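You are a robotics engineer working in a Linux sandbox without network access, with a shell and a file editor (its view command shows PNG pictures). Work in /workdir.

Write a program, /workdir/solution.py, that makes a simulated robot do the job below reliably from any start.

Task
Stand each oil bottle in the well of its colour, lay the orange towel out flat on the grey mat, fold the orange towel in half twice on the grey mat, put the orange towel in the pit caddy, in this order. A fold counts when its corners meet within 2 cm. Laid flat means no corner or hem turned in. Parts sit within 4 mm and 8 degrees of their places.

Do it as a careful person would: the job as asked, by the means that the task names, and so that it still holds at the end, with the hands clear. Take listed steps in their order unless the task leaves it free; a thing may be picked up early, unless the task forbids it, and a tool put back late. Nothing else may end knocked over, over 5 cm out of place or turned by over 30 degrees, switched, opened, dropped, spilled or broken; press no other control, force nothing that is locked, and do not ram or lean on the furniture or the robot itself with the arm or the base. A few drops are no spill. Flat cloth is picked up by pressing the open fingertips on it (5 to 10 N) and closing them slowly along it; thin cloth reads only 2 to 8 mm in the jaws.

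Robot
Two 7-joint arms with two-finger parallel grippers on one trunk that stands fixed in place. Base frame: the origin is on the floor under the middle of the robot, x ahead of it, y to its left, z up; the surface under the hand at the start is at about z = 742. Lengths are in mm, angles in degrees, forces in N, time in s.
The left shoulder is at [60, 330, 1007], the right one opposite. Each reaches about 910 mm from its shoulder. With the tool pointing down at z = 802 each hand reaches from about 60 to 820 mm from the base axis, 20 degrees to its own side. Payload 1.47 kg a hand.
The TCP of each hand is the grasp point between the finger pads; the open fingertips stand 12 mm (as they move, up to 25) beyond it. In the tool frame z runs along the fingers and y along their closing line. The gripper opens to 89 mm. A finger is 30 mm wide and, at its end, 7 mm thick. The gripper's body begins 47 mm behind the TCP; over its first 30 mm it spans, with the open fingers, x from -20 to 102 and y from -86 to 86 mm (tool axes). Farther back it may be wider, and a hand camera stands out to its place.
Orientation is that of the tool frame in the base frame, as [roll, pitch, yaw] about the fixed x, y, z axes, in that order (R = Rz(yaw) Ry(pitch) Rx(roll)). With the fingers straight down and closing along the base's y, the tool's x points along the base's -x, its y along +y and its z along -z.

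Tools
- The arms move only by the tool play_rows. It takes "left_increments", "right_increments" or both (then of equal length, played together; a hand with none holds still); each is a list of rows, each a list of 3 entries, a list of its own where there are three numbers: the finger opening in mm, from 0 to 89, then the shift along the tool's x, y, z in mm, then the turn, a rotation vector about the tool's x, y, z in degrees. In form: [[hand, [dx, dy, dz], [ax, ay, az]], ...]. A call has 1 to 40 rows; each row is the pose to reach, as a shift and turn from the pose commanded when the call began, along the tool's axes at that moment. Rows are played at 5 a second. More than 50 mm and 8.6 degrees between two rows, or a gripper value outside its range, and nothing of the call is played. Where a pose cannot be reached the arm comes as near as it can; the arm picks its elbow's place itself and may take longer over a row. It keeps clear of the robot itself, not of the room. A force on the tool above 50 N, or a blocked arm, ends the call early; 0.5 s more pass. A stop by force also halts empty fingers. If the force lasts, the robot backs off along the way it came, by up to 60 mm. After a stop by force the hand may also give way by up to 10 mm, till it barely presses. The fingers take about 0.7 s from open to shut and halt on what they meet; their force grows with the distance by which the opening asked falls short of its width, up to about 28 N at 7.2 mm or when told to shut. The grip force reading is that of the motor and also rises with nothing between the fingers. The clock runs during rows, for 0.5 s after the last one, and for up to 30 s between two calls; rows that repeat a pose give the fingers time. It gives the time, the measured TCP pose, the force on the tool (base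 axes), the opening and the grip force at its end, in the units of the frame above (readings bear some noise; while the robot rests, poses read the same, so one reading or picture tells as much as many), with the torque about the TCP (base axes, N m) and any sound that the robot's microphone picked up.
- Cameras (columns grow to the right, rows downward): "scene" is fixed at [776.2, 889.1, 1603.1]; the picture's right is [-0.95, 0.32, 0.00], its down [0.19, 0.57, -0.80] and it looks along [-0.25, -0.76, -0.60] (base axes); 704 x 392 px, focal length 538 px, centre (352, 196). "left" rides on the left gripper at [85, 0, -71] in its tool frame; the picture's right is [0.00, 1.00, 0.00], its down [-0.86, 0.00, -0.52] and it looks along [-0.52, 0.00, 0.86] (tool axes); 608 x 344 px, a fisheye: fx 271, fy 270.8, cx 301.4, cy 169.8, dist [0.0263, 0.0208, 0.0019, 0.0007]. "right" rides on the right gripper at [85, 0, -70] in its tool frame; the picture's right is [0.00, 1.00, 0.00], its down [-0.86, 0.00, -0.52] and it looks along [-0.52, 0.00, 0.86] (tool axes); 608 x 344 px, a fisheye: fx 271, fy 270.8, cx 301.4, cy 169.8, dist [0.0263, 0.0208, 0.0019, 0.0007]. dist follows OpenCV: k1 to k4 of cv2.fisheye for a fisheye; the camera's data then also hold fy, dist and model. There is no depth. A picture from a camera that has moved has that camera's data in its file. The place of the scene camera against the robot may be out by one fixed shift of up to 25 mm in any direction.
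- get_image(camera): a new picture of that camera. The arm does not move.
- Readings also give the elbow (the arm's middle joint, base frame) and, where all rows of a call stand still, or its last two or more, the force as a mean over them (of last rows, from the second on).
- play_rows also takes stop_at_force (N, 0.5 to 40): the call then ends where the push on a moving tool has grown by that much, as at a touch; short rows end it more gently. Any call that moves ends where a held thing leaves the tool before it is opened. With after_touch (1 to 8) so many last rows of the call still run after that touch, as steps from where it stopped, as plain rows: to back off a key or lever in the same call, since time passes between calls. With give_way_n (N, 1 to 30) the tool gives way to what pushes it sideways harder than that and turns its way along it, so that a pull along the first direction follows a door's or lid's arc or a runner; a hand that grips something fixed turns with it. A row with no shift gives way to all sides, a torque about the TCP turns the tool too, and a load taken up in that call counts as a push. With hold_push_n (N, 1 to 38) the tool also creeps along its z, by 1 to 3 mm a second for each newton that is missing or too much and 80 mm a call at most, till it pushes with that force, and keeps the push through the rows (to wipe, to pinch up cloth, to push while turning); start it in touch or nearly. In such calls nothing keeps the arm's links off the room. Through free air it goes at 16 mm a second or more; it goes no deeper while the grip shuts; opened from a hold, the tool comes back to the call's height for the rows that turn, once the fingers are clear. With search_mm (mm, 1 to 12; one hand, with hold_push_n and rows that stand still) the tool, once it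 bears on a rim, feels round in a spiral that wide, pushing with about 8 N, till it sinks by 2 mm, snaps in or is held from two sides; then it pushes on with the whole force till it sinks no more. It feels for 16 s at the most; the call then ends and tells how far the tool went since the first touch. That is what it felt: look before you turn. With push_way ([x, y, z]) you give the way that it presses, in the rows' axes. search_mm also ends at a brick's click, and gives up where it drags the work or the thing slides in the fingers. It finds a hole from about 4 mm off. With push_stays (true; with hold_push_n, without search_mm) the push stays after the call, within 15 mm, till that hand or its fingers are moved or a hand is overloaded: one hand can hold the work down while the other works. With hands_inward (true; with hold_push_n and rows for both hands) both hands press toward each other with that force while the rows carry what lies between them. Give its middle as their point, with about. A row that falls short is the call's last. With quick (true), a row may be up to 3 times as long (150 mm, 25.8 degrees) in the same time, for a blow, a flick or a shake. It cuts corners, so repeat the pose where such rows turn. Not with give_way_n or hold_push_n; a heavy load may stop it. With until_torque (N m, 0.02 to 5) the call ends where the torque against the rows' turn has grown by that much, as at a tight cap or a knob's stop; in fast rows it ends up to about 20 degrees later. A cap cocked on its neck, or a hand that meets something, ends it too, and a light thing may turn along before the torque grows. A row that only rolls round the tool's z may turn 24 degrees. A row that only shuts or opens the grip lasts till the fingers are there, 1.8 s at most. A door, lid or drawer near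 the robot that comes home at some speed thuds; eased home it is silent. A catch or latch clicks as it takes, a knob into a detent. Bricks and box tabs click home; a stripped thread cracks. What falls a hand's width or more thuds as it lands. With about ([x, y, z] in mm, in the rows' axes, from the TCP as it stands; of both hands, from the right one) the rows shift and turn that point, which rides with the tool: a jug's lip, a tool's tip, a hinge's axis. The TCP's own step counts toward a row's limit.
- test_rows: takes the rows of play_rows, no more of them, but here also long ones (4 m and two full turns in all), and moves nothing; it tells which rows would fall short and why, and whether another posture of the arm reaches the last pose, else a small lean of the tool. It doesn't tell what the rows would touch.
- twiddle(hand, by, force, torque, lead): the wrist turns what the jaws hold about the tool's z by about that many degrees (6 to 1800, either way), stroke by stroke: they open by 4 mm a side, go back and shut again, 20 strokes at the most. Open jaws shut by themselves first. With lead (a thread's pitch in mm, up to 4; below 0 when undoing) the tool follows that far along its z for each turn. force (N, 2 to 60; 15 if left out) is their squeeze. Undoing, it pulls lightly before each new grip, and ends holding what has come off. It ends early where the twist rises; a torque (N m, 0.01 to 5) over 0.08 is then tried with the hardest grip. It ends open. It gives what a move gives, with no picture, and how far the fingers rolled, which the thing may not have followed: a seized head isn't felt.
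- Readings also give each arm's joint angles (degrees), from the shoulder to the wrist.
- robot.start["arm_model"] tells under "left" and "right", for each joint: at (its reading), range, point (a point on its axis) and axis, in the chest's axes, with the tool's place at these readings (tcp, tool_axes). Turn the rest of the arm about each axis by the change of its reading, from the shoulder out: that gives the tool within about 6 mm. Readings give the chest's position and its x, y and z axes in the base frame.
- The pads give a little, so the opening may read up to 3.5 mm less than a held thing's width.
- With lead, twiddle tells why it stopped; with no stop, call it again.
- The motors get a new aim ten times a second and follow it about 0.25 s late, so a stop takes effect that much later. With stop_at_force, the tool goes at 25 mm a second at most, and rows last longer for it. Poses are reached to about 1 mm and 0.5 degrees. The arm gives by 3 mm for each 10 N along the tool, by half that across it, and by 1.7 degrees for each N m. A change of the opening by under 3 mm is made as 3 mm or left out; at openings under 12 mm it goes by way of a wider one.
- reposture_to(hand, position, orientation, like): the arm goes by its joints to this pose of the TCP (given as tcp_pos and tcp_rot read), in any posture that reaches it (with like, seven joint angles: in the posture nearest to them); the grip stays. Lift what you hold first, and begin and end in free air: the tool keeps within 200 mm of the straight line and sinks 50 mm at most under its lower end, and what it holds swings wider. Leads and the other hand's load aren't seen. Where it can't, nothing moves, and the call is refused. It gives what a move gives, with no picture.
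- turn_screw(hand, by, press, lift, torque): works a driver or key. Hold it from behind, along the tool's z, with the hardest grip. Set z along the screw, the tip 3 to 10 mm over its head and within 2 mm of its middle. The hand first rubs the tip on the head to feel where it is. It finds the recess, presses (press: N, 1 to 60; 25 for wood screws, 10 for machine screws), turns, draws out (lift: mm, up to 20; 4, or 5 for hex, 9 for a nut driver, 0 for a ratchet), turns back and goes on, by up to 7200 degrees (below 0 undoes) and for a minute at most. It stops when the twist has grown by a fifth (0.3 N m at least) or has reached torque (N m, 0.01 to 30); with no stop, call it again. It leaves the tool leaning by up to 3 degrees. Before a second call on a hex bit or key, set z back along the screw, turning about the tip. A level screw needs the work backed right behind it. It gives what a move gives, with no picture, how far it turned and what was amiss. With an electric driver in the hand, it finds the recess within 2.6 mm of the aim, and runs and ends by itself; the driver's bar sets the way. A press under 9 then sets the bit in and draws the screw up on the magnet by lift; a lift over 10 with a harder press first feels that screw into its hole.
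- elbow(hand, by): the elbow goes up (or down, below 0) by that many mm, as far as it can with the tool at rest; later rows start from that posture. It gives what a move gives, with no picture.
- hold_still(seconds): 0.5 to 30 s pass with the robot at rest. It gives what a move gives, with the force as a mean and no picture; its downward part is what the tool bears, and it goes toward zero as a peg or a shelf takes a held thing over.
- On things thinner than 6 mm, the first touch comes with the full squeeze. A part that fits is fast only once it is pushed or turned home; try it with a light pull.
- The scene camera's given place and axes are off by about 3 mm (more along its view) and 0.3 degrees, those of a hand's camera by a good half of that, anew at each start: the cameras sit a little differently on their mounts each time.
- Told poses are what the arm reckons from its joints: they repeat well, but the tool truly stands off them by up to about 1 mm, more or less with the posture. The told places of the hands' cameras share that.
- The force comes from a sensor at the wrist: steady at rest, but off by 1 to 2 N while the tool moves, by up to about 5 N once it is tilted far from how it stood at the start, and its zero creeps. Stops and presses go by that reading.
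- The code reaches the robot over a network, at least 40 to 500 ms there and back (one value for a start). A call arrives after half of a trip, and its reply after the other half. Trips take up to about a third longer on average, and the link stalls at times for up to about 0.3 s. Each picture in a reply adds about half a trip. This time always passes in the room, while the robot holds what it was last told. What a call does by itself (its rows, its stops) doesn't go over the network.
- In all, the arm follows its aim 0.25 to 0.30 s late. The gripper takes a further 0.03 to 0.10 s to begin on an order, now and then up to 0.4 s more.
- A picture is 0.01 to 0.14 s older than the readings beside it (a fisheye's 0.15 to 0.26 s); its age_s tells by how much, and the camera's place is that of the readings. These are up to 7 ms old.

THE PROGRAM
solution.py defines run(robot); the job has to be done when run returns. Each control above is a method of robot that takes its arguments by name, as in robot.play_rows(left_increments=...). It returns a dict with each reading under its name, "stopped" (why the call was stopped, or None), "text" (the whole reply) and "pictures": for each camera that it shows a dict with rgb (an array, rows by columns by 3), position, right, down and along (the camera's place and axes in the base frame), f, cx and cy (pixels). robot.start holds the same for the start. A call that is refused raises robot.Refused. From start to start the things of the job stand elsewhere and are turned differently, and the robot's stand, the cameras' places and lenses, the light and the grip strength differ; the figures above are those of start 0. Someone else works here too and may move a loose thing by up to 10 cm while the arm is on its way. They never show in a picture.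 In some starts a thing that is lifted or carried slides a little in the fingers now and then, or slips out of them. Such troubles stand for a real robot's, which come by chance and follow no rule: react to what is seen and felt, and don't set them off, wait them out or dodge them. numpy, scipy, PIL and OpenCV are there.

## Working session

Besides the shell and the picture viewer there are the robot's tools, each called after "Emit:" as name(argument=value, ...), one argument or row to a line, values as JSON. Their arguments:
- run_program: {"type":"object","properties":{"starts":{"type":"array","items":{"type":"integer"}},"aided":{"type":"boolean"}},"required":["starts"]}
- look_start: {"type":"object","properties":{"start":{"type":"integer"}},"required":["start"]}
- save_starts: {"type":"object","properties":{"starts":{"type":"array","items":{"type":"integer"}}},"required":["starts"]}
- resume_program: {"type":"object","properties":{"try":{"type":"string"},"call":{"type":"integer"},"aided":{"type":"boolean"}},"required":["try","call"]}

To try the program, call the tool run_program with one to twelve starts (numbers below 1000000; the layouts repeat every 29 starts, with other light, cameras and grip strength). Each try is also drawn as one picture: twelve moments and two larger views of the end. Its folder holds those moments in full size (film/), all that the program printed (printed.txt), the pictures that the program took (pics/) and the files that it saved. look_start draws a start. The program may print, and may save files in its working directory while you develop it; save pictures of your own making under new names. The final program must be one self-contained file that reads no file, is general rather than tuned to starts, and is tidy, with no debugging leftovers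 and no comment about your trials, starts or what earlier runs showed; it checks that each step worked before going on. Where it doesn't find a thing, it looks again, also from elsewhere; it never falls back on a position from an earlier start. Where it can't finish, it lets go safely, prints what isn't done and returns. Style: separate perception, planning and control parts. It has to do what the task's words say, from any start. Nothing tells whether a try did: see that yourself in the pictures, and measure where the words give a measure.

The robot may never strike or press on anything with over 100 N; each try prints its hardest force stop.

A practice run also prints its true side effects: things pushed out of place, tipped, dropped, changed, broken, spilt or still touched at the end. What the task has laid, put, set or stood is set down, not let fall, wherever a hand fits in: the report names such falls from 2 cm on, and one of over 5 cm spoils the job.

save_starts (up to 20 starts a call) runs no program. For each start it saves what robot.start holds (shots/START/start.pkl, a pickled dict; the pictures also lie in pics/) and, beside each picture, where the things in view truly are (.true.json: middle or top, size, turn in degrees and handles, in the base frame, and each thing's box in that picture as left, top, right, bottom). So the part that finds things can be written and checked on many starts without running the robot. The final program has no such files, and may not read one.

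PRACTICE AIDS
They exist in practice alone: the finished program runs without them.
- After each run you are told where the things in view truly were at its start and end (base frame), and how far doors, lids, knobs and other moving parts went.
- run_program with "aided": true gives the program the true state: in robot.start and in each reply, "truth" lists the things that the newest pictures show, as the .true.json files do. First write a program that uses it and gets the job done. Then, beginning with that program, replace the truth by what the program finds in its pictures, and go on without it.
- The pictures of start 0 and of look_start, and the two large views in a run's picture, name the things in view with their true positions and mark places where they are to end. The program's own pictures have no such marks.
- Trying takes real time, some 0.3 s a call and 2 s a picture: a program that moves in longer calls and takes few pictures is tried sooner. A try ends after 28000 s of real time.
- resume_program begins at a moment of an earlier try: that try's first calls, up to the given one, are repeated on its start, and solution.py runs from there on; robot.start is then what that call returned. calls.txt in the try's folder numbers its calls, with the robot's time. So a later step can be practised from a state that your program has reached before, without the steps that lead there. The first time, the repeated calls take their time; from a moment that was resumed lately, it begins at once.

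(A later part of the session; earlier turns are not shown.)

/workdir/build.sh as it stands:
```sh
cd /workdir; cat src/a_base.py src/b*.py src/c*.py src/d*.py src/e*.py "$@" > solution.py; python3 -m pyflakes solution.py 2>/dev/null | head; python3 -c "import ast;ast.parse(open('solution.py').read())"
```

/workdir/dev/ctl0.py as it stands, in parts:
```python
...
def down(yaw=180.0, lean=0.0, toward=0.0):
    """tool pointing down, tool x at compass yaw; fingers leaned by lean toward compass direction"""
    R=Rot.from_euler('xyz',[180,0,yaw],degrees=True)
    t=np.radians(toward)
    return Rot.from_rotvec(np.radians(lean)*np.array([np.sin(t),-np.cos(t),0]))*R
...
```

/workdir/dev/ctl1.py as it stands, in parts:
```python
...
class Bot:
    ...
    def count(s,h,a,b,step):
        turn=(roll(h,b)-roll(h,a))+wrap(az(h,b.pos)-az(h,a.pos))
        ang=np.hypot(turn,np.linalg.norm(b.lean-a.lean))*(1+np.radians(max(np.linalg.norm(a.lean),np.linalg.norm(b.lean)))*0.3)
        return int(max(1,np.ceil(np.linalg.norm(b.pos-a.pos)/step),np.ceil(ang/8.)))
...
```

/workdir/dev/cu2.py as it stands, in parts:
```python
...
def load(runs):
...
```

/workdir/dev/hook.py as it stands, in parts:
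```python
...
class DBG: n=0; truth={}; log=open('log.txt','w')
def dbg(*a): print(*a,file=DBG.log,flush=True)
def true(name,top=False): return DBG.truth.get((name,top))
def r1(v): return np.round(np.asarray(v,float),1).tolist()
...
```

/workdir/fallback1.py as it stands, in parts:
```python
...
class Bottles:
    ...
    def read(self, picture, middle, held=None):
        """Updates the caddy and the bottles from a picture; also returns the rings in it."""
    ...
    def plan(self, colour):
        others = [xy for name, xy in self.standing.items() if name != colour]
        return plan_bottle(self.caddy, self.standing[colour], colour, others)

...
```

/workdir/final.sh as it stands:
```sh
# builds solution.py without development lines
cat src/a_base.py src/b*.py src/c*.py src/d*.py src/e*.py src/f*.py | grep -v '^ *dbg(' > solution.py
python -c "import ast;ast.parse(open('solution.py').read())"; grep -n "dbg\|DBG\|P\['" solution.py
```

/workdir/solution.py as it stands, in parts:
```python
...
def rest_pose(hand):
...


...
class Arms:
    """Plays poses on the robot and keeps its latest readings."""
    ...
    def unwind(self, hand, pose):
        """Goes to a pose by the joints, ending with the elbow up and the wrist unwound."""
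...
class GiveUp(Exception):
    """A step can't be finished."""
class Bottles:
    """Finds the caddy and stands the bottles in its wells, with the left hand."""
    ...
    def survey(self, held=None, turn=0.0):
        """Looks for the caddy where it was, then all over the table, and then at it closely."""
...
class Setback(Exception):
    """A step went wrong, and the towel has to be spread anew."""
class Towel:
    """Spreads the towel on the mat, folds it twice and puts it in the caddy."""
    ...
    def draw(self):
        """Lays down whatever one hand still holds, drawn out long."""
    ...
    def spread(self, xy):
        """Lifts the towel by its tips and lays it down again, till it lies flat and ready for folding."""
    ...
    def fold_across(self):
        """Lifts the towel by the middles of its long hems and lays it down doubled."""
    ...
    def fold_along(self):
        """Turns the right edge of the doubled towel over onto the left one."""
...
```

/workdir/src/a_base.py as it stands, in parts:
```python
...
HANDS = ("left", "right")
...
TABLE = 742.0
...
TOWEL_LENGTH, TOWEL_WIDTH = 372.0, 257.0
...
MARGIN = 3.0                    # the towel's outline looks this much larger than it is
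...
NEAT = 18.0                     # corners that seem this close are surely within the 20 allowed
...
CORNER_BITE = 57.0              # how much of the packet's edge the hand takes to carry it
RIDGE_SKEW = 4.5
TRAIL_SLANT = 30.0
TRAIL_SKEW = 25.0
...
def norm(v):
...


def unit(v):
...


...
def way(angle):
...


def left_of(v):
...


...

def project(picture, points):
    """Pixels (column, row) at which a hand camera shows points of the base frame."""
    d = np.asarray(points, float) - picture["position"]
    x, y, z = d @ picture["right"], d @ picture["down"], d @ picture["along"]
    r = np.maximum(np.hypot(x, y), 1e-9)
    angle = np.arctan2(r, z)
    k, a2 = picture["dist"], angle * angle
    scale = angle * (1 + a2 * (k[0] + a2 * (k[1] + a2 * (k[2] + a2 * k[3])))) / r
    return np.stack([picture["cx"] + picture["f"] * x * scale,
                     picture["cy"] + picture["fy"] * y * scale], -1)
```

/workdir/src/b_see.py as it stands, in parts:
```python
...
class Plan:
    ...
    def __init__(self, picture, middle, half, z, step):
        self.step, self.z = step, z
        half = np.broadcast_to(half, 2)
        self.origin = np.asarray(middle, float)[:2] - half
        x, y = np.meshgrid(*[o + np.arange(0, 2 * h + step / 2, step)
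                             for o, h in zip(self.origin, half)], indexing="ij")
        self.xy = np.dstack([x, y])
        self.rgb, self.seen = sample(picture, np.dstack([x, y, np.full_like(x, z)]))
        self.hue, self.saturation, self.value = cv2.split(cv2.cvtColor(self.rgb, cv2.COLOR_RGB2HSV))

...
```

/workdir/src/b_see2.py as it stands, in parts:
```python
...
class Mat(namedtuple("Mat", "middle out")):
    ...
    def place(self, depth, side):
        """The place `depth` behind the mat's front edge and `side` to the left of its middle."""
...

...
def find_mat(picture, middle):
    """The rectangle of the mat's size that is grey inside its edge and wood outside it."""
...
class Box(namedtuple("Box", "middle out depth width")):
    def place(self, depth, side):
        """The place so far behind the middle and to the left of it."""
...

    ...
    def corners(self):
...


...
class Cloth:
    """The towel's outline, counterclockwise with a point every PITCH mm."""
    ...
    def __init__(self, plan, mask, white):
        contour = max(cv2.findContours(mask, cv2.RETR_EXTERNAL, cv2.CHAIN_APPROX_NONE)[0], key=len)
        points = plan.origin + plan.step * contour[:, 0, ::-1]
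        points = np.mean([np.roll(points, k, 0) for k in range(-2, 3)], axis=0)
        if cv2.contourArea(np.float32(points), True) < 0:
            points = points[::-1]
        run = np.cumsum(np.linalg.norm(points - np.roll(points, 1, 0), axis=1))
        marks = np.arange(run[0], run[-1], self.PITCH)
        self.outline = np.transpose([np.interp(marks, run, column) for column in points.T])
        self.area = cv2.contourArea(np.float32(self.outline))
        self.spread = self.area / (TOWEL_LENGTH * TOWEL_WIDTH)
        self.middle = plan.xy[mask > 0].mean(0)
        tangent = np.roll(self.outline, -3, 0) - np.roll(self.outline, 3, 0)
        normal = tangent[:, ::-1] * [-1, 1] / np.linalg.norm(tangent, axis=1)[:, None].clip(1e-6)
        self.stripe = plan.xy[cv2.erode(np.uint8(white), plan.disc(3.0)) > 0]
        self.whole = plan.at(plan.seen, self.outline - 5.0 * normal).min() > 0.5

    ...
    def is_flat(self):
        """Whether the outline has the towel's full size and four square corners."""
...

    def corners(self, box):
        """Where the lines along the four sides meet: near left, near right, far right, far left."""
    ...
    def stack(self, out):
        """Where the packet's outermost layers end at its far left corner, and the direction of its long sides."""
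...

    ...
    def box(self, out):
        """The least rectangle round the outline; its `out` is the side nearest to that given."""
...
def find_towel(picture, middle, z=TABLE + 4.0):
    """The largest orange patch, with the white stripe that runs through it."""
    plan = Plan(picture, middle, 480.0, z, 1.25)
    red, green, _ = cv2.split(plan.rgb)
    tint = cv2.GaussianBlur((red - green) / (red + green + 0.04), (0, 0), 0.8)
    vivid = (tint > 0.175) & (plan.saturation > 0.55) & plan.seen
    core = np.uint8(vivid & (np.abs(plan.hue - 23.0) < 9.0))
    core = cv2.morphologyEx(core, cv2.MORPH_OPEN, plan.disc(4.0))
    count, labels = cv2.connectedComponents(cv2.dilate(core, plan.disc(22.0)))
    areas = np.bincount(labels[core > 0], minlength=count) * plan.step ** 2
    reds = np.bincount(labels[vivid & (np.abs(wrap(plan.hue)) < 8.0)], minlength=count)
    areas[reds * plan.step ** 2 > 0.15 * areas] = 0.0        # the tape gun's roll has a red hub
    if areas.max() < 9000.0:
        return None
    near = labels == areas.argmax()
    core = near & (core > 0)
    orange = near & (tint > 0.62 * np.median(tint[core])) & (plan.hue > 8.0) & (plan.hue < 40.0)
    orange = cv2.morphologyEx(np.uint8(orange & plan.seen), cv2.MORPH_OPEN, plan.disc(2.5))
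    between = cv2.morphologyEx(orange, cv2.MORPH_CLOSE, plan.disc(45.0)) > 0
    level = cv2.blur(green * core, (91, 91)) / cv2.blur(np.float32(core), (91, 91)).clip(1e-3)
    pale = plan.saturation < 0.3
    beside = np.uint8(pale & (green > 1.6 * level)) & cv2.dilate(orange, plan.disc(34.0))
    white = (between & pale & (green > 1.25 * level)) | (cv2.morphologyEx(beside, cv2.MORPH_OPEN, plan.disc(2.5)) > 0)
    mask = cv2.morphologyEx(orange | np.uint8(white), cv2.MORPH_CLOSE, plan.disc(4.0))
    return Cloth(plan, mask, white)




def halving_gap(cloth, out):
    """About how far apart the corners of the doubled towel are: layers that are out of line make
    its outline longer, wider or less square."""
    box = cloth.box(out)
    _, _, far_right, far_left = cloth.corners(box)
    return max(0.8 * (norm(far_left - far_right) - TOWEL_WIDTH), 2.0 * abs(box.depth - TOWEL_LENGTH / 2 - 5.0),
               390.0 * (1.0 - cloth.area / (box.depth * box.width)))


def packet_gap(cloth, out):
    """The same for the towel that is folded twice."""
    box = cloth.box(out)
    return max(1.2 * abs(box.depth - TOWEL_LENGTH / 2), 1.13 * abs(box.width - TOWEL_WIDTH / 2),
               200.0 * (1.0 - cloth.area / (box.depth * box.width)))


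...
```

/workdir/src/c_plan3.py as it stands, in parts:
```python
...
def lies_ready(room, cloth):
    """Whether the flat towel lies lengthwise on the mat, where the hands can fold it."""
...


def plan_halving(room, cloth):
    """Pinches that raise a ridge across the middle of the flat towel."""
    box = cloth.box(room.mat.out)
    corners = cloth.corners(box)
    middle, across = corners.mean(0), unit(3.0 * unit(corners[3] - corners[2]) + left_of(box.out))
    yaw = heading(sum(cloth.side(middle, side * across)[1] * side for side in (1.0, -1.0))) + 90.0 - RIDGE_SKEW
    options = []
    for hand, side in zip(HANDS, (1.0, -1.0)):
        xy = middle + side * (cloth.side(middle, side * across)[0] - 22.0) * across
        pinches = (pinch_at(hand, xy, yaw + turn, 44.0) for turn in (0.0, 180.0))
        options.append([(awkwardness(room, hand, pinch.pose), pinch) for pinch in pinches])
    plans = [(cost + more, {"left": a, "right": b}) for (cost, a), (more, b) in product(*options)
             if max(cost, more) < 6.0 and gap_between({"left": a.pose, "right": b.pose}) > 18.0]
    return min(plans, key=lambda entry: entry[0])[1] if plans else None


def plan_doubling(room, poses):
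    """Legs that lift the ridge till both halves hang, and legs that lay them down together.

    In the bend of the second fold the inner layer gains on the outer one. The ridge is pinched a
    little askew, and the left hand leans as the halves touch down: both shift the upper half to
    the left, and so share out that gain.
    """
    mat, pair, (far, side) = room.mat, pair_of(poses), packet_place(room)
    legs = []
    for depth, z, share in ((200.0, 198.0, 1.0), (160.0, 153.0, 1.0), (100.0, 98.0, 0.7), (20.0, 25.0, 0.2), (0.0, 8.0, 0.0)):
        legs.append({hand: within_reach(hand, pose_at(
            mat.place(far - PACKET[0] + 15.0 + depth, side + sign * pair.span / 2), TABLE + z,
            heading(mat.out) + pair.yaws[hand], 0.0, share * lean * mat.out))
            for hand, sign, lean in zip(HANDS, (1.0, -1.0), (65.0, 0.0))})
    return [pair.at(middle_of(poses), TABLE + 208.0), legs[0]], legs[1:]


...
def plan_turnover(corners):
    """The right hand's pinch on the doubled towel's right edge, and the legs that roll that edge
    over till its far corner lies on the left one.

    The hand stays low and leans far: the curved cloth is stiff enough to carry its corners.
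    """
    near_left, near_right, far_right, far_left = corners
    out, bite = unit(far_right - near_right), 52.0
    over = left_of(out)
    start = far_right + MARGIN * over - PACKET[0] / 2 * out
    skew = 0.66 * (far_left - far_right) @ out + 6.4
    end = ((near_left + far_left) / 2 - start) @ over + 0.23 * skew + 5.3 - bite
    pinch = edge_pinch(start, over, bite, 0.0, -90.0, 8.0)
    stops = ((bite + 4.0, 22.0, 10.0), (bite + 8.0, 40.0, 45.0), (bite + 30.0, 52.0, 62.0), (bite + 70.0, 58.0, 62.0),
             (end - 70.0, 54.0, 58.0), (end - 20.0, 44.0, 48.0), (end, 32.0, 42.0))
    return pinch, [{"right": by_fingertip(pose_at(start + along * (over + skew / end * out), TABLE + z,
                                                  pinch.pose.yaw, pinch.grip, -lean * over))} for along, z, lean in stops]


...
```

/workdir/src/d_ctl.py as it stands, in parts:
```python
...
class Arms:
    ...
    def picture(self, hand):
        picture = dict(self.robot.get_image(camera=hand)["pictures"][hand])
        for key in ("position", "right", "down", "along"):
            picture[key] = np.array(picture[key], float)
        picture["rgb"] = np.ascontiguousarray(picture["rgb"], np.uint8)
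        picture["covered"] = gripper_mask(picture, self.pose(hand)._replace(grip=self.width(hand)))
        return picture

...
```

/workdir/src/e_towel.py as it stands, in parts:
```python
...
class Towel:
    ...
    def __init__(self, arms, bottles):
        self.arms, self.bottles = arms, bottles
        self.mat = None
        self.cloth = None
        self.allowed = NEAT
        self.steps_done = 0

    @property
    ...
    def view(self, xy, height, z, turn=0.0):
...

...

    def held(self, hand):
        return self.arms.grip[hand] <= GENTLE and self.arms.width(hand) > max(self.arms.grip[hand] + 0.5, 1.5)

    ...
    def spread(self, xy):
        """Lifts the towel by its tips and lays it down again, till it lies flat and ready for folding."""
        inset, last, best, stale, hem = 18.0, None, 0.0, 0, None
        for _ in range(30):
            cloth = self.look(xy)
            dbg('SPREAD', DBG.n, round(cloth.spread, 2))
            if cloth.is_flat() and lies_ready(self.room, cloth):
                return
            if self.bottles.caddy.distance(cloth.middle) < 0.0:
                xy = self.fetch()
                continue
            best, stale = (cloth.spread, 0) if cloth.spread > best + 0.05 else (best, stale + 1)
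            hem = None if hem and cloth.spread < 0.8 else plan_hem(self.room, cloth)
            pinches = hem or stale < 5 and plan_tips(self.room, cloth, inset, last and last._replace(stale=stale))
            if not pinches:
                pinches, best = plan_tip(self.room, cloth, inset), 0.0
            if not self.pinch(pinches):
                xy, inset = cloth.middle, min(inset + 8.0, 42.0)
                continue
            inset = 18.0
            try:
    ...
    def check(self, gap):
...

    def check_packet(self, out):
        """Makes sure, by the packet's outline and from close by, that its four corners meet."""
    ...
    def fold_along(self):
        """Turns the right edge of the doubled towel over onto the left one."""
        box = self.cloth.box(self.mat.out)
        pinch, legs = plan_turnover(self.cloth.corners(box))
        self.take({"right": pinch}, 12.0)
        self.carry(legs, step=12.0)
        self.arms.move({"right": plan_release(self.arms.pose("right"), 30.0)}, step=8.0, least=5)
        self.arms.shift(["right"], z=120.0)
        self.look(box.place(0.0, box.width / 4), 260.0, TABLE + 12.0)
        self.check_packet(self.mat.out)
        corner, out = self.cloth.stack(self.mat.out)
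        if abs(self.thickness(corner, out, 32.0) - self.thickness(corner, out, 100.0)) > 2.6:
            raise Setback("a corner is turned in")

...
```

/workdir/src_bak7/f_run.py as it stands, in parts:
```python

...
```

```bash
cd /workdir && cp -r src src_bak8 && python - <<'EOF'
import re
def sub(f,a,b):
    s=open(f).read(); assert s.count(a)==1,(f,a,s.count(a)); open(f,'w').write(s.replace(a,b))
# geometry: camera axes
sub('src/a_base.py','''def project(picture, points):''','''def remounted(picture, error):
    """The picture, with its camera turned by some degrees about its own right and down."""
    turn = Rotation.from_rotvec(error @ [picture["right"], picture["down"]], degrees=True)
    return {**picture, **{axis: turn.apply(picture[axis]) for axis in ("right", "down", "along")}}


def project(picture, points):''')
sub('src/b_see.py','''        self.step, self.z = step, z
''','''        self.picture, self.step, self.z = picture, step, z
''')
sub('src/b_see2.py','''        self.area = cv2.contourArea(np.float32(self.outline))
''','''        self.picture = plan.picture
        self.area = cv2.contourArea(np.float32(self.outline))
''')
sub('src/b_see2.py','''    return Cloth(plan, mask, white)




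''','''    return Cloth(plan, mask, white)


def mount_error(views):
    """The turn of a camera on its mount that makes two views of the flat towel agree."""
    middles, shifts = [], []
    for cloth in views:
        middles.append(cloth.corners(cloth.box(way(0.0))).mean(0))
        ray = [*middles[-1], TABLE + 4.0] - cloth.picture["position"]
        swept = np.radians(np.cross([cloth.picture["right"], cloth.picture["down"]], ray))
        shifts.append(swept[:, :2] - np.outer(swept[:, 2], ray[:2] / ray[2]))
    return np.linalg.lstsq((shifts[0] - shifts[1]).T, middles[1] - middles[0], rcond=None)[0]


''')
sub('src/b_see2.py','''    return max(1.2 * abs(box.depth - TOWEL_LENGTH / 2), 1.13 * abs(box.width - TOWEL_WIDTH / 2),
               200.0 * (1.0 - cloth.area / (box.depth * box.width)))
''','''    return max(1.08 * abs(box.depth - TOWEL_LENGTH / 2), 1.02 * abs(box.width - TOWEL_WIDTH / 2),
               180.0 * (1.0 - cloth.area / (box.depth * box.width)))


def bottom_gap(doubled, packet, out):
    """How far the packet overhangs its hidden bottom corner. That lies a towel's width from the
    far right corner that the doubled towel had."""
    _, _, far_right, far_left = doubled.corners(doubled.box(out))
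    bottom = far_right + (TOWEL_WIDTH - 2.0 * MARGIN) * unit(far_left - far_right)
    corner, out = packet.stack(out)
    return float(np.hypot(0.92 * (corner - bottom) @ left_of(out), 7.5))
''')
sub('src/d_ctl.py','''        self.mat = None
''','''        self.mat = None
        self.mount_error = {hand: np.zeros(2) for hand in HANDS}
''')
sub('src/d_ctl.py','''        picture["rgb"] = np.ascontiguousarray(picture["rgb"], np.uint8)
''','''        picture = remounted(picture, self.mount_error[hand])
        picture["rgb"] = np.ascontiguousarray(picture["rgb"], np.uint8)
''')
sub('src/e_towel.py','''        self.allowed = NEAT
        self.steps_done = 0
''','''        self.calibrated = False
        self.allowed = NEAT
        self.steps_done = 0
''')
sub('src/e_towel.py','''    def held(self, hand):''','''    def calibrate(self):
        """Looks at the flat towel from two sides, to find how the right camera really sits."""
        views = [self.view(self.cloth.middle, 480.0, TABLE + 4.0, turn) for turn in (90.0, 0.0)]
        if all(cloth and cloth.whole for cloth in views) and norm(mount_error(views)) < 1.5:
            self.arms.mount_error["right"] = mount_error(views)
        dbg('CALIB', DBG.n, self.arms.mount_error)
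        self.calibrated = True

    def held(self, hand):''')
sub('src/e_towel.py','''            if cloth.is_flat() and lies_ready(self.room, cloth):
                return
''','''            if cloth.is_flat() and lies_ready(self.room, cloth):
                if self.calibrated:
                    return
                self.calibrate()
                xy = cloth.middle
                continue
''')
sub('src/e_towel.py','''        box = self.cloth.box(self.mat.out)
        pinch, legs = plan_turnover(self.cloth.corners(box))
''','''        doubled, box = self.cloth, self.cloth.box(self.mat.out)
        pinch, legs = plan_turnover(doubled.corners(box))
''')
sub('src/e_towel.py','''        self.check_packet(self.mat.out)
''','''        self.check(bottom_gap(doubled, self.cloth, self.mat.out))
        self.check_packet(self.mat.out)
''')
sub('src/c_plan3.py','0.23 * skew + 5.3 - bite','0.23 * skew + 4.3 - bite')
sub('src/c_plan3.py','''    middle, across = corners.mean(0), unit(''','''    middle, across = corners.mean(0) + RIDGE_BEYOND * box.out, unit(''')
sub('src/a_base.py','''RIDGE_SKEW = 4.5
''','''RIDGE_SKEW = 4.5                # how far out of square the ridge of the first fold is pinched
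RIDGE_BEYOND = 2.5              # and how far beyond the towel's middle
''')
EOF
grep -n "TRAIL_SLANT\|TRAIL_SKEW" src/*.py; sed -n 1,312p src/c_plan2.py
```

```text
src/a_base.py:58:TRAIL_SLANT = 30.0
src/a_base.py:59:TRAIL_SKEW = 25.0
src/c_plan2.py:238:        if can_lift(room.mat, plan, TRAIL_SLANT):
src/c_plan2.py:276:    skew = TRAIL_SKEW if pair.span > WIDE_HOLD else 0.0
src/e_towel.py:151:        pair = self.hang(0.0 if hem else TRAIL_SLANT)


# ---------------------------------------------------------------------------- clearances

Room = namedtuple("Room", "caddy mat")


def balls(hand, pose):
    """Centres and radii of balls that cover a hand, its wrist and its forearm."""
    finger = pose.grip / 2 + 2.0
    shape = np.array([[0, -finger, 5, 16], [0, finger, 5, 16], [0, -finger - 6, -28, 20],
                      [0, finger + 6, -28, 20], [0, -62, -66, 25], [0, 62, -66, 25],
                      [0, 0, -72, 32], [45, 0, -72, 27], [82, 0, -72, 26], [0, 0, -135, 50],
                      [0, 0, -190, 50], [0, 0, -WRIST_TO_TCP, 60]], float)
    centres = pose.pos + rotation(pose).apply(shape[:, :3])
    back = [*-way(bearing(hand, centres[-1])), 0.35]
    forearm = centres[-1] + np.outer([76, 150, 225, 300], back)
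    return np.vstack([centres, forearm]), np.append(shape[:, 3], [62.0] * 4)


def gap_between(poses):
    """The clearance between the two arms."""
    (a, a_radii), (b, b_radii) = (balls(hand, poses[hand]) for hand in HANDS)
    return float((np.linalg.norm(a[:, None] - b, axis=2) - a_radii[:, None] - b_radii).min())


def gap_to_room(caddy, hand, pose):
    """The clearance from an arm to the caddy and its bottles, and from all but the fingers to the table."""
    centres, radii = balls(hand, pose)
    offsets = (centres[:, :2] - caddy.middle) @ np.transpose([caddy.inward, caddy.row])
    to_walls = np.abs(offsets - [WELLS_TO_MIDDLE, 0.0]) - np.array(CADDY_SIZE) / 2
    to_bottles = np.abs(offsets) - [BOTTLE_RADIUS, 2 * WELL_PITCH + BOTTLE_RADIUS]
    gaps = [np.linalg.norm(np.column_stack([level, centres[:, 2] - top]).clip(0), axis=1) - radii
            for level, top in ((to_walls, RIM + 4.0), (to_bottles, FLOOR + BOTTLE_HEIGHT))]
    return float(min(np.min(gaps), (centres[:, 2] - radii)[4:].min() - TABLE))


def least_gap(start, legs):
    """The least clearance between the arms on their way through poses."""
    poses, gaps = dict(start), []
    for leg in legs:
        gaps += [gap_between({h: blend(h, poses[h], leg.get(h, poses[h]), share) for h in HANDS})
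                 for share in np.linspace(0.125, 1.0, 8)]
        poses.update(leg)
    return min(gaps)


def plan_travel(now, goals):
    """Legs that take the hands to their goals through free air without meeting each other."""
    ends = {**now, **goals}
    singly = [[{hand: goals[hand]} for hand in order if hand in goals] for order in (HANDS, HANDS[::-1])]
    aside = [[{a: rest_pose(a)}, {b: ends[b]}] + ([{a: goals[a]}] if a in goals else [])
             for a, b in (HANDS, HANDS[::-1]) if b in goals]
    apart = [[{hand: rest_pose(hand) for hand in HANDS}, goals]]
    options = [[goals]] + singly + aside + apart
    wanted = min(40.0, gap_between(now) - 1.0, gap_between(ends) - 1.0 if len(goals) == 2 else 40.0)
    return max(options, key=lambda legs: min(least_gap(now, legs), wanted))


def awkwardness(room, hand, pose):
    """The cost of a pose; over 10 where the arm can't take it or would come near something.

    The farther the robot stands from the table, the less room its elbows have behind it.
    """
    too_near = max(225.0, -room.mat.depth(np.zeros(2)) - 60.0) - norm(wrist_of(hand, pose)[0][:2])
    return (norm(pose.lean) / 25.0 + (abs(roll(hand, pose)) / 150.0) ** 4
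            + max(abs(roll(hand, pose)) - 145.0, 0.0) + max(too_near, 0.0) + max(too_near / 60.0 + 1.0, 0.0)
            + max(stretch(hand, pose) - FULL_STRETCH, 0.0)
            + 2.0 * max(12.0 - gap_to_room(room.caddy, hand, pose), 0.0)
            + 2.0 * max(RIGHT_LIMIT + 16.0 - room.mat.side(balls(hand, pose)[0][:2, :2]).min(), 0.0))


# --------------------------------------------------------------------- spreading the towel

class Pinch(namedtuple("Pinch", "pose slide")):
    """The open hand on the cloth, and the way that it slides while it shuts."""

    def shut(self, pressed):
        """Poses that shut the hand, given the one in which its open fingers press on the cloth."""
        return [shifted(pressed, self.slide)._replace(grip=0.0)]


class EdgePinch(namedtuple("EdgePinch", "pose inward grip")):
    """The inner finger stands still on the cloth while the outer one sweeps the edge up against it,
    to the opening `grip`. The hand leans further meanwhile, which keeps the outer finger on the mat."""

    def shut(self, pressed):
        def half_gap(tilt, gap):
            level, upward = gap / 2 * way(tilt)
            return np.array([*(level * self.inward), upward])

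        tilt = pressed.lean @ self.inward
        inner, lean = fingertip(pressed) + half_gap(tilt, pressed.grip), pressed.lean + SCOOP * self.inward
        return [by_fingertip(Pose(inner - half_gap(tilt + SCOOP, gap), pressed.yaw, lean, grip))
                for gap, grip in ((pressed.grip / 2, pressed.grip / 2), (9.0, self.grip))]


Hold = namedtuple("Hold", "places span stale")
Hold.__doc__ = "Where the hands let go, how far apart, and for how many rounds the towel has opened no more."


class Pair(namedtuple("Pair", "yaws span out slant")):
    """Two hands whose fingertips hold the towel `span` apart, across the heading `out`.

    `yaws` gives the yaw of each against that heading; they lean toward each other by `slant`.
    """

    def at(self, middle, z):
        left = left_of(way(self.out))
        return {hand: within_reach(hand, pose_at(middle + side * self.span / 2 * left, z,
                                                 self.out + self.yaws[hand], 0.0, -side * self.slant * left))
                for hand, side in zip(HANDS, (1.0, -1.0))}


def pair_of(poses, slant=0.0):
    across = (fingertip(poses["left"]) - fingertip(poses["right"]))[:2]
    out = heading(across) - 90.0
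    return Pair({hand: wrap(pose.yaw - out) for hand, pose in poses.items()}, norm(across), out, slant)


def middle_of(poses):
    return np.mean([fingertip(pose)[:2] for pose in poses.values()], axis=0)


def pinch_at(hand, xy, yaw, opening, slide=(0.0, 0.0), pitch=0.0):
    """A pinch with both fingertips on the table: for reach, it may only tip about its closing line."""
    outward = np.sign(way(yaw) @ way(bearing(hand, xy)))
    for extra in range(0, 31, 2):
        tilt = np.clip(pitch + outward * extra, -30.0, 30.0)
        pose = by_fingertip(pose_at(xy + np.clip(0.6 * tilt, -7.0, 7.0) * way(yaw), TABLE, yaw,
                                    opening, tilt * way(yaw)))
        if stretch(hand, pose) < EASY_STRETCH:
            break
    return Pinch(pose, np.array(slide, float))


def approach(pinches):
    """The poses from which the hands come down on the cloth."""
    return {hand: drawn_in(hand, shifted(pinch.pose, z=150.0)) for hand, pinch in pinches.items()}


def clear_side(room, front, length, width):
    """How far to the left of the mat's middle the towel can lie, clear of the caddy."""
    wells = np.array([room.caddy.well(colour) for colour in room.caddy.order])
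    for side in np.arange(200.0 - width / 2, width / 2 - 240.0, -5.0):
        hem = np.linspace(*(room.mat.place(front + depth, side + width / 2) for depth in (0.0, length)), 20)
        if (min(room.caddy.distance(xy) for xy in hem) > 30.0
                and np.linalg.norm(hem[:14, None] - wells, axis=2).min() > 90.0):
            break
    return float(side)


def plan_lift(mat, poses, slant):
    """Legs that lift the towel with both hands and bring it over the front of the mat."""
    middle, front = middle_of(poses), mat.place(110.0, 0.0)
    raised = {hand: drawn_in(hand, shifted(pose, z=170.0)._replace(grip=0.0)) for hand, pose in poses.items()}
    square = pair_of(poses, slant)._replace(out=heading(mat.out))
    return [raised, square.at((middle + front) / 2, CARRY), square.at(front, CARRY)]


def can_lift(mat, pinches, slant):
    """Whether both hands can pinch, lift and lay without meeting or winding a wrist round."""
    poses = {hand: pinch.pose for hand, pinch in pinches.items()}
    if gap_between(poses) < 18.0:
        return False
    legs = [poses] + plan_lift(mat, poses, slant)
    legs.append(pair_of(legs[-1], slant).at(mat.place(300.0, -40.0), TABLE + 30.0))
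    rolls = np.array([[roll(hand, leg[hand]) for hand in HANDS] for leg in legs])
    return (np.abs(rolls).max() < 148.0 and np.abs(np.diff(rolls, axis=0)).max() < 150.0
            and least_gap(approach(pinches), legs) > 18.0)


def straddles(room, hand, tip, inset):
    """Ways in which a hand can take a tip of the towel between its fingers, with their costs."""
    xy, opening = tip.xy + inset * tip.inward, 38.0 + inset
    for _ in range(12):
        fingers = xy + np.outer([-0.5, 0.5], opening * left_of(tip.inward))
        if room.mat.depth(fingers).min() < -12.0 or room.mat.side(fingers).min() < RIGHT_LIMIT + 20.0:
            xy, opening = xy + 3.0 * tip.inward, min(opening + 5.0, 86.0)
    moved = norm(xy - tip.xy) - inset
    options = [(abs(skew) / 50.0, pinch_at(hand, xy, heading(tip.inward) + turn + skew, opening, pitch=pitch))
               for turn, skew, pitch in product((0.0, 180.0), (0.0, 30.0, -30.0), (0.0, 20.0, -20.0))]
    return [(cost + moved / 20.0 + awkwardness(room, hand, pinch.pose), pinch) for cost, pinch in options]


def hem_pinches(room, hand, tip, along):
    """Ways in which a hand can gather a square corner along one of its hems, with their costs."""
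    inward = left_of(along) * np.sign(left_of(along) @ tip.inward)
    xy = tip.xy + 11.0 * inward + 19.0 * along
    if not (85.0 < tip.angle < 118.0 and 0.5 < along @ tip.inward < 0.87 and room.mat.depth(tip.xy) > -12.0):
        return []
    options = [pinch_at(hand, xy, heading(inward) + turn, 42.0, 16.0 * along, pitch)
               for turn, pitch in product((0.0, 180.0), (0.0, 13.0, -13.0, 24.0, -24.0))]
    return [(awkwardness(room, hand, pinch.pose), pinch) for pinch in options]


def doubt(tip):
    """True corners are mostly sharp, and the stripe runs far from them."""
    return max(tip.angle - 108.0, 0.0) / 8.0 + 2.0 * np.clip((60.0 - tip.to_stripe) / 30.0, 0.0, 1.0)


def promise(edge, lengthwise):
    """What holding an edge by its ends is worth: a short hem most, part of a long hem least."""
    straight = np.clip((0.25 - edge.bulge / edge.length) / 0.15, 0.0, 1.0)
    worth = (1.5 * straight * (edge.length < 395.0) - max(220.0 - edge.length, 0.0) / 30.0
             + min(edge.length, 300.0) / 200.0 - 2.0 * lengthwise * (edge.length < 330.0))
    if edge.stripe_off is not None and edge.length < 290.0:
        worth += 3.0 * (np.clip((80.0 - abs(edge.stripe_off)) / 35.0, 0.0, 1.0) * (0.5 + 0.5 * straight)
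                        * np.clip((50.0 - edge.stripe_slant) / 20.0, 0.0, 1.0))
    return worth


def repetition(last, left, right):
    """The cost of taking the towel once more in the way that has just led nowhere."""
    if last is None:
        return 0.0
    again = sum(np.linalg.norm(last.places - tip.xy, axis=1).min() < 75.0 for tip in (left, right))
    return 5.0 * (last.span > WIDE_HOLD and norm(left.xy - right.xy) > WIDE_HOLD) + 2.5 * last.stale * (again == 2)


def plan_tips(room, cloth, inset, last):
    """Pinches for both hands on the two most promising tips that they can take together."""
    tips, plans = cloth.tips(), []
    known = {(hand, tip.index): straddles(room, hand, tip, inset) for hand in HANDS for tip in tips}
    for left, right in permutations(tips, 2):
        across = left.xy - right.xy
        if norm(across) < 125.0 or unit(across) @ room.mat.left < -0.35:
            continue
        options = [[(cost + 0.8, pinch) for cost, pinch in known[hand, tip.index]]
                   + hem_pinches(room, hand, tip, along)
                   for hand, tip, along in (("left", left, -unit(across)), ("right", right, unit(across)))]
        base = (doubt(left) + doubt(right) + repetition(last, left, right)
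                - promise(cloth.edge(left, right), cloth.lengthwise(left.xy, right.xy)))
        base += 0.7 * (left_of(across) @ (left.inward + right.inward) > 0.0)
        plans += [(base + 0.4 * (cost + more), {"left": a, "right": b})
                  for (cost, a), (more, b) in product(*options) if max(cost, more) < 6.0]
    for cost, plan in sorted(plans, key=lambda entry: entry[0])[:3000]:
        if can_lift(room.mat, plan, TRAIL_SLANT):
            dbg('tips',[(r1(t.xy),round(t.angle)) for t in tips],round(cost,1))
            return plan
    return None


def plan_tip(room, cloth, inset):
    """A pinch for one hand on the likeliest corner."""
    options = [(doubt(tip) + cost + (hand == "left"), {hand: pinch}) for tip in cloth.tips() for hand in HANDS
               for cost, pinch in straddles(room, hand, tip, inset)]
    options += [(6.0 + awkwardness(room, hand, pinch.pose), {hand: pinch}) for hand in HANDS
                for pinch in (pinch_at(hand, cloth.middle, yaw, 60.0) for yaw in range(0, 360, 45))]
    return min(options, key=lambda entry: entry[0])[1]


def plan_hem(room, cloth):
    """Pinches on the corners of a short hem that lies flat and doesn't face away from the robot."""
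    for left, right in permutations(cloth.tips(), 2):
        edge, across = cloth.edge(left, right), unit(left.xy - right.xy)
        if (edge.stripe_off is None or not 222.0 < edge.length < 270.0 or edge.bulge > 12.0
                or abs(edge.stripe_off) > 28.0 or edge.stripe_slant > 8.0 or across @ room.mat.left < -0.3
                or left_of(across) @ left.inward > 0.0):
            continue
        options = hem_pinches(room, "left", left, -across), hem_pinches(room, "right", right, across)
        plans = [(cost + more, {"left": a, "right": b}) for (cost, a), (more, b) in product(*options)]
        for cost, plan in sorted(plans, key=lambda entry: entry[0]):
            if cost < 6.0 and can_lift(room.mat, plan, 0.0):
                return plan
    return None


def plan_trail(room, pair):
    """Legs that draw the hanging towel away from the robot, so that its free end trails.

    A wide hold is laid askew, which turns one of the short hems toward the robot.
    """
    mat, low, options = room.mat, TABLE + 25.0, []
    hang = min(TOWEL_LENGTH * TOWEL_WIDTH / (pair.span + 45.0), TOWEL_LENGTH) - 15.0
    skew = TRAIL_SKEW if pair.span > WIDE_HOLD else 0.0
    for less, depth, side in product((0.0, 30.0, 60.0), (310.0, 285.0, 260.0), range(30, -101, -15)):
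        laying = pair._replace(span=min(pair.span, 370.0) - less * (skew > 0.0), out=heading(mat.out) + skew)
        poses = laying.at(mat.place(depth, side), low)
        left, right = (fingertip(poses[hand])[:2] for hand in HANDS)
        faults = [-215.0 - mat.side(right), 55.0 - room.caddy.distance(left), norm(poses["left"].lean) - 42.0,
                  18.0 - gap_between(poses)]
        faults += [10.0 - gap_to_room(room.caddy, hand, pose._replace(grip=60.0)) for hand, pose in poses.items()]
        options.append((max(0.0, *faults), len(options), laying, depth, side))
        if not options[-1][0]:
            break
    fault, _, laying, depth, side = min(options)
    first, touch = 15.0 + laying.span / 2 * np.sin(np.radians(skew)), TABLE + hang
    travel = depth - first
    half = max(touch - 0.4 * travel, low + 0.45 * (touch - low))
    stops = [(first - 25.0, CARRY), (first - 25.0, min(touch + 45.0, CARRY)), (first, touch + 10.0), (first + 0.55 * travel, half),
             (depth, max(half - 0.55 * travel, low + 10.0)), (depth, low + fault)]
    return [laying.at(mat.place(depth, side), z) for depth, z in stops]


def plan_lay(room, pair, length, width):
    """Legs that lay the towel flat toward the robot, and where its middle comes to lie."""
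    front = FRONT if length > width else FRONT - 20.0
    side = clear_side(room, front, length, width)
    stops = ((length + 13.0, CARRY - TABLE), (length + 13.0, length - 2.0), (length - 69.0, length - 95.0),
             (105.0, 93.0), (15.0, 19.0), (-10.0, 5.0))
    return ([pair.at(room.mat.place(front + depth, side), TABLE + z) for depth, z in stops],
            room.mat.place(front + length / 2, side))


def plan_draw(mat, hand, pose):
    """Legs in which one hand lifts the towel and draws it out along the front of the mat."""
    toward, middle = (-1.0, 45.0) if hand == "right" else (1.0, 50.0)
    stops = [(pose.pos[:2], max(pose.pos[2], TABLE + 200.0)), (mat.place(80.0, middle - 170.0 * toward), CARRY + 20.0),
             (mat.place(100.0, middle + 160.0 * toward), TABLE + 95.0), (mat.place(100.0, middle + 170.0 * toward), TABLE + 25.0)]
    wrist = np.clip(roll(hand, pose), -120.0, 120.0)
    return [{hand: within_reach(hand, pose_at(xy, z, bearing(hand, xy) + wrist, 0.0))} for xy, z in stops]
```

```bash
cd /workdir && python - <<'EOF'
def sub(f,a,b):
    s=open(f).read(); assert s.count(a)==1,(f,a,s.count(a)); open(f,'w').write(s.replace(a,b))
sub('src/b_see2.py','np.hypot(0.92 * (corner - bottom) @ left_of(out), 7.5)','np.hypot((corner - bottom) @ left_of(out), 6.0)')
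sub('src/c_plan3.py','(1.0, -1.0), (65.0, 0.0))})','(1.0, -1.0), DOUBLING_LEANS)})')
sub('src/a_base.py','''TRAIL_SLANT = 30.0
TRAIL_SKEW = 25.0
''','''DOUBLING_LEANS = (65.0, 0.0)    # of the left and the right hand, as the two halves touch down
TRAIL_SLANT = 30.0              # how far hands that spread the towel lean toward each other
TRAIL_SKEW = 25.0               # and how far askew they lay a wide hold
''')
EOF
cat > dev/z_cal.py <<'EOF'

import json
REC=open('rec.txt','w'); P={}
def cs(): return np.array(true('orange towel')['own_corners'],float)
def rec(kind,**k):
    print(json.dumps(dict(kind=kind,n=DBG.n,**{a:(np.round(b,1).tolist() if isinstance(b,(np.ndarray,float,np.floating)) else b) for a,b in k.items()},P=P)),file=REC,flush=True)
def order():
    c=cs(); o=sorted(range(4),key=lambda i:c[i,0]); a,d=sorted(o[:2],key=lambda i:-c[i,1]); b,cc=sorted(o[2:],key=lambda i:-c[i,1]); return [a,b,cc,d]
def worst(): return max(norm((a-b)[:2]) for a,b in combinations(cs(),2))
def err(T): return r1(T.cloth.corners(T.cloth.box(T.mat.out)).mean(0)-cs()[:,:2].mean(0))
_cal=Towel.calibrate
def cal(T):
    print('e before',err(T),end=' '); _cal(T); print('mount',np.round(T.arms.mount_error['right'],2),end=' ')
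Towel.calibrate=cal
Towel.thickness=lambda *a:0.0
def ck(T,gap):
    c=cs()[T.ids]; rec(T.stage,ids=T.ids,c=c,gap=float(gap)); T.gaps.append(round(gap))
    if T.stage=='one':
        print('BA',np.int32((c[1]-c[0])[:2]),'CD',np.int32((c[2]-c[3])[:2]),end=' ')
        if gap>24: raise Setback('jump')
    if T.stage=='two': print('BCD',*np.int32((c[1:]-c[0])[:,:2]),round(worst()),end=' ')
    T.stage={'one':'two','two':'two2','two2':'close'}.get(T.stage)
Towel.check=ck
def _run(robot):
    global RIDGE_BEYOND,DOUBLING_LEANS
    arms=Arms(robot); B=Bottles(arms); T=Towel(arms,B)
    for hand in reversed(HANDS): arms.unwind(hand, rest_pose(hand))
    B.survey(); T.find_mat(); xy=T.mat.place(100.0, 400.0)
    k=int(abs(robot.start['left_tcp_pos'][0]*10))
    _look=T.look
    def look(*a,**kw):
        if len(a)==1 and arms.reading['time']>1250: raise GiveUp('time')
        return _look(*a,**kw)
    T.look=look
    try:
        while True:
            k+=1; RIDGE_BEYOND,lean=[(2.5,0.),(6.,30.),(6.,0.),(2.5,30.)][k%4]; DOUBLING_LEANS=(65.,lean); P.update(beyond=RIDGE_BEYOND,lean=lean)
            T.spread(xy); T.ids=order(); T.stage='one'; T.gaps=[]; rec('flat',ids=T.ids,c=cs()[T.ids],e=err(T))
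            print(f"[{arms.reading['time']:.0f}] {RIDGE_BEYOND}/{lean:.0f} e",err(T),end=' ')
            try: T.fold_across(); T.fold_along()
            except Setback as r: print(r,end=' ')
            print(T.gaps); T.draw(); xy=T.cloth.middle
    except GiveUp as r: print(r)
EOF
sh build.sh dev/hook.py dev/z_cal.py; grep -n "^_run\|^def run\|^def _run" solution.py; tail -3 dev/hook.py; cat > /tmp/t.py <<'EOF'
import sys; sys.path.insert(0,'/workdir/dev')
from show import *
# synthetic check of mount_error: two pictures of a flat towel, camera told wrongly by a known turn
f=glob.glob('/workdir/runs/089_start445912/v_2[67]_*'); print(f)
d=pickle.load(open(sorted(f)[-1],'rb')); p=d['pic']
class C:
    def __init__(s,pic,true,err):
        s.picture=remounted(pic,-err)
        ax=lambda q:np.array([q[k] for k in('right','down','along')])
        r=ax(s.picture).T@(ax(pic)@(true-pic['position'])); s.m=(pic['position']+r*(true[2]-pic['position'][2])/r[2])[:2]
    def box(s,o): return None
    def corners(s,b): return s.m[None]
R=Rotation.from_euler('z',90,degrees=True); q={**p,**{k:R.apply(p[k]) for k in('right','down','along')}}
t=np.array([*(p['position'][:2]+[-40,5]),746.]); e=np.array([0.4,-0.7])
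print(mount_error([C(q,t,e),C(p,t,e)]))
EOF
python /tmp/t.py
```

```text
1926:_run=run
1927:def run(robot): _run(_Robot(robot))
1951:def _run(robot):
Arms.play=_p
_run=run
def run(robot): _run(_Robot(robot))Traceback (most recent call last):
  File "/tmp/t.py", line 2, in <module>
    from show import *
  File "/workdir/dev/show.py", line 2, in <module>
    from solution import *
  File "/workdir/solution.py", line 1926, in <module>
    _run=run
         ^^^
NameError: name 'run' is not defined
```

```bash
cd /workdir && sh build.sh src/f_run.py dev/hook.py dev/z_cal.py; python /tmp/t.py
```

```text
['/workdir/runs/089_start445912/v_27_right.pkl', '/workdir/runs/089_start445912/v_26_right.pkl']
[ 0.40183002 -0.7004516 ]
```

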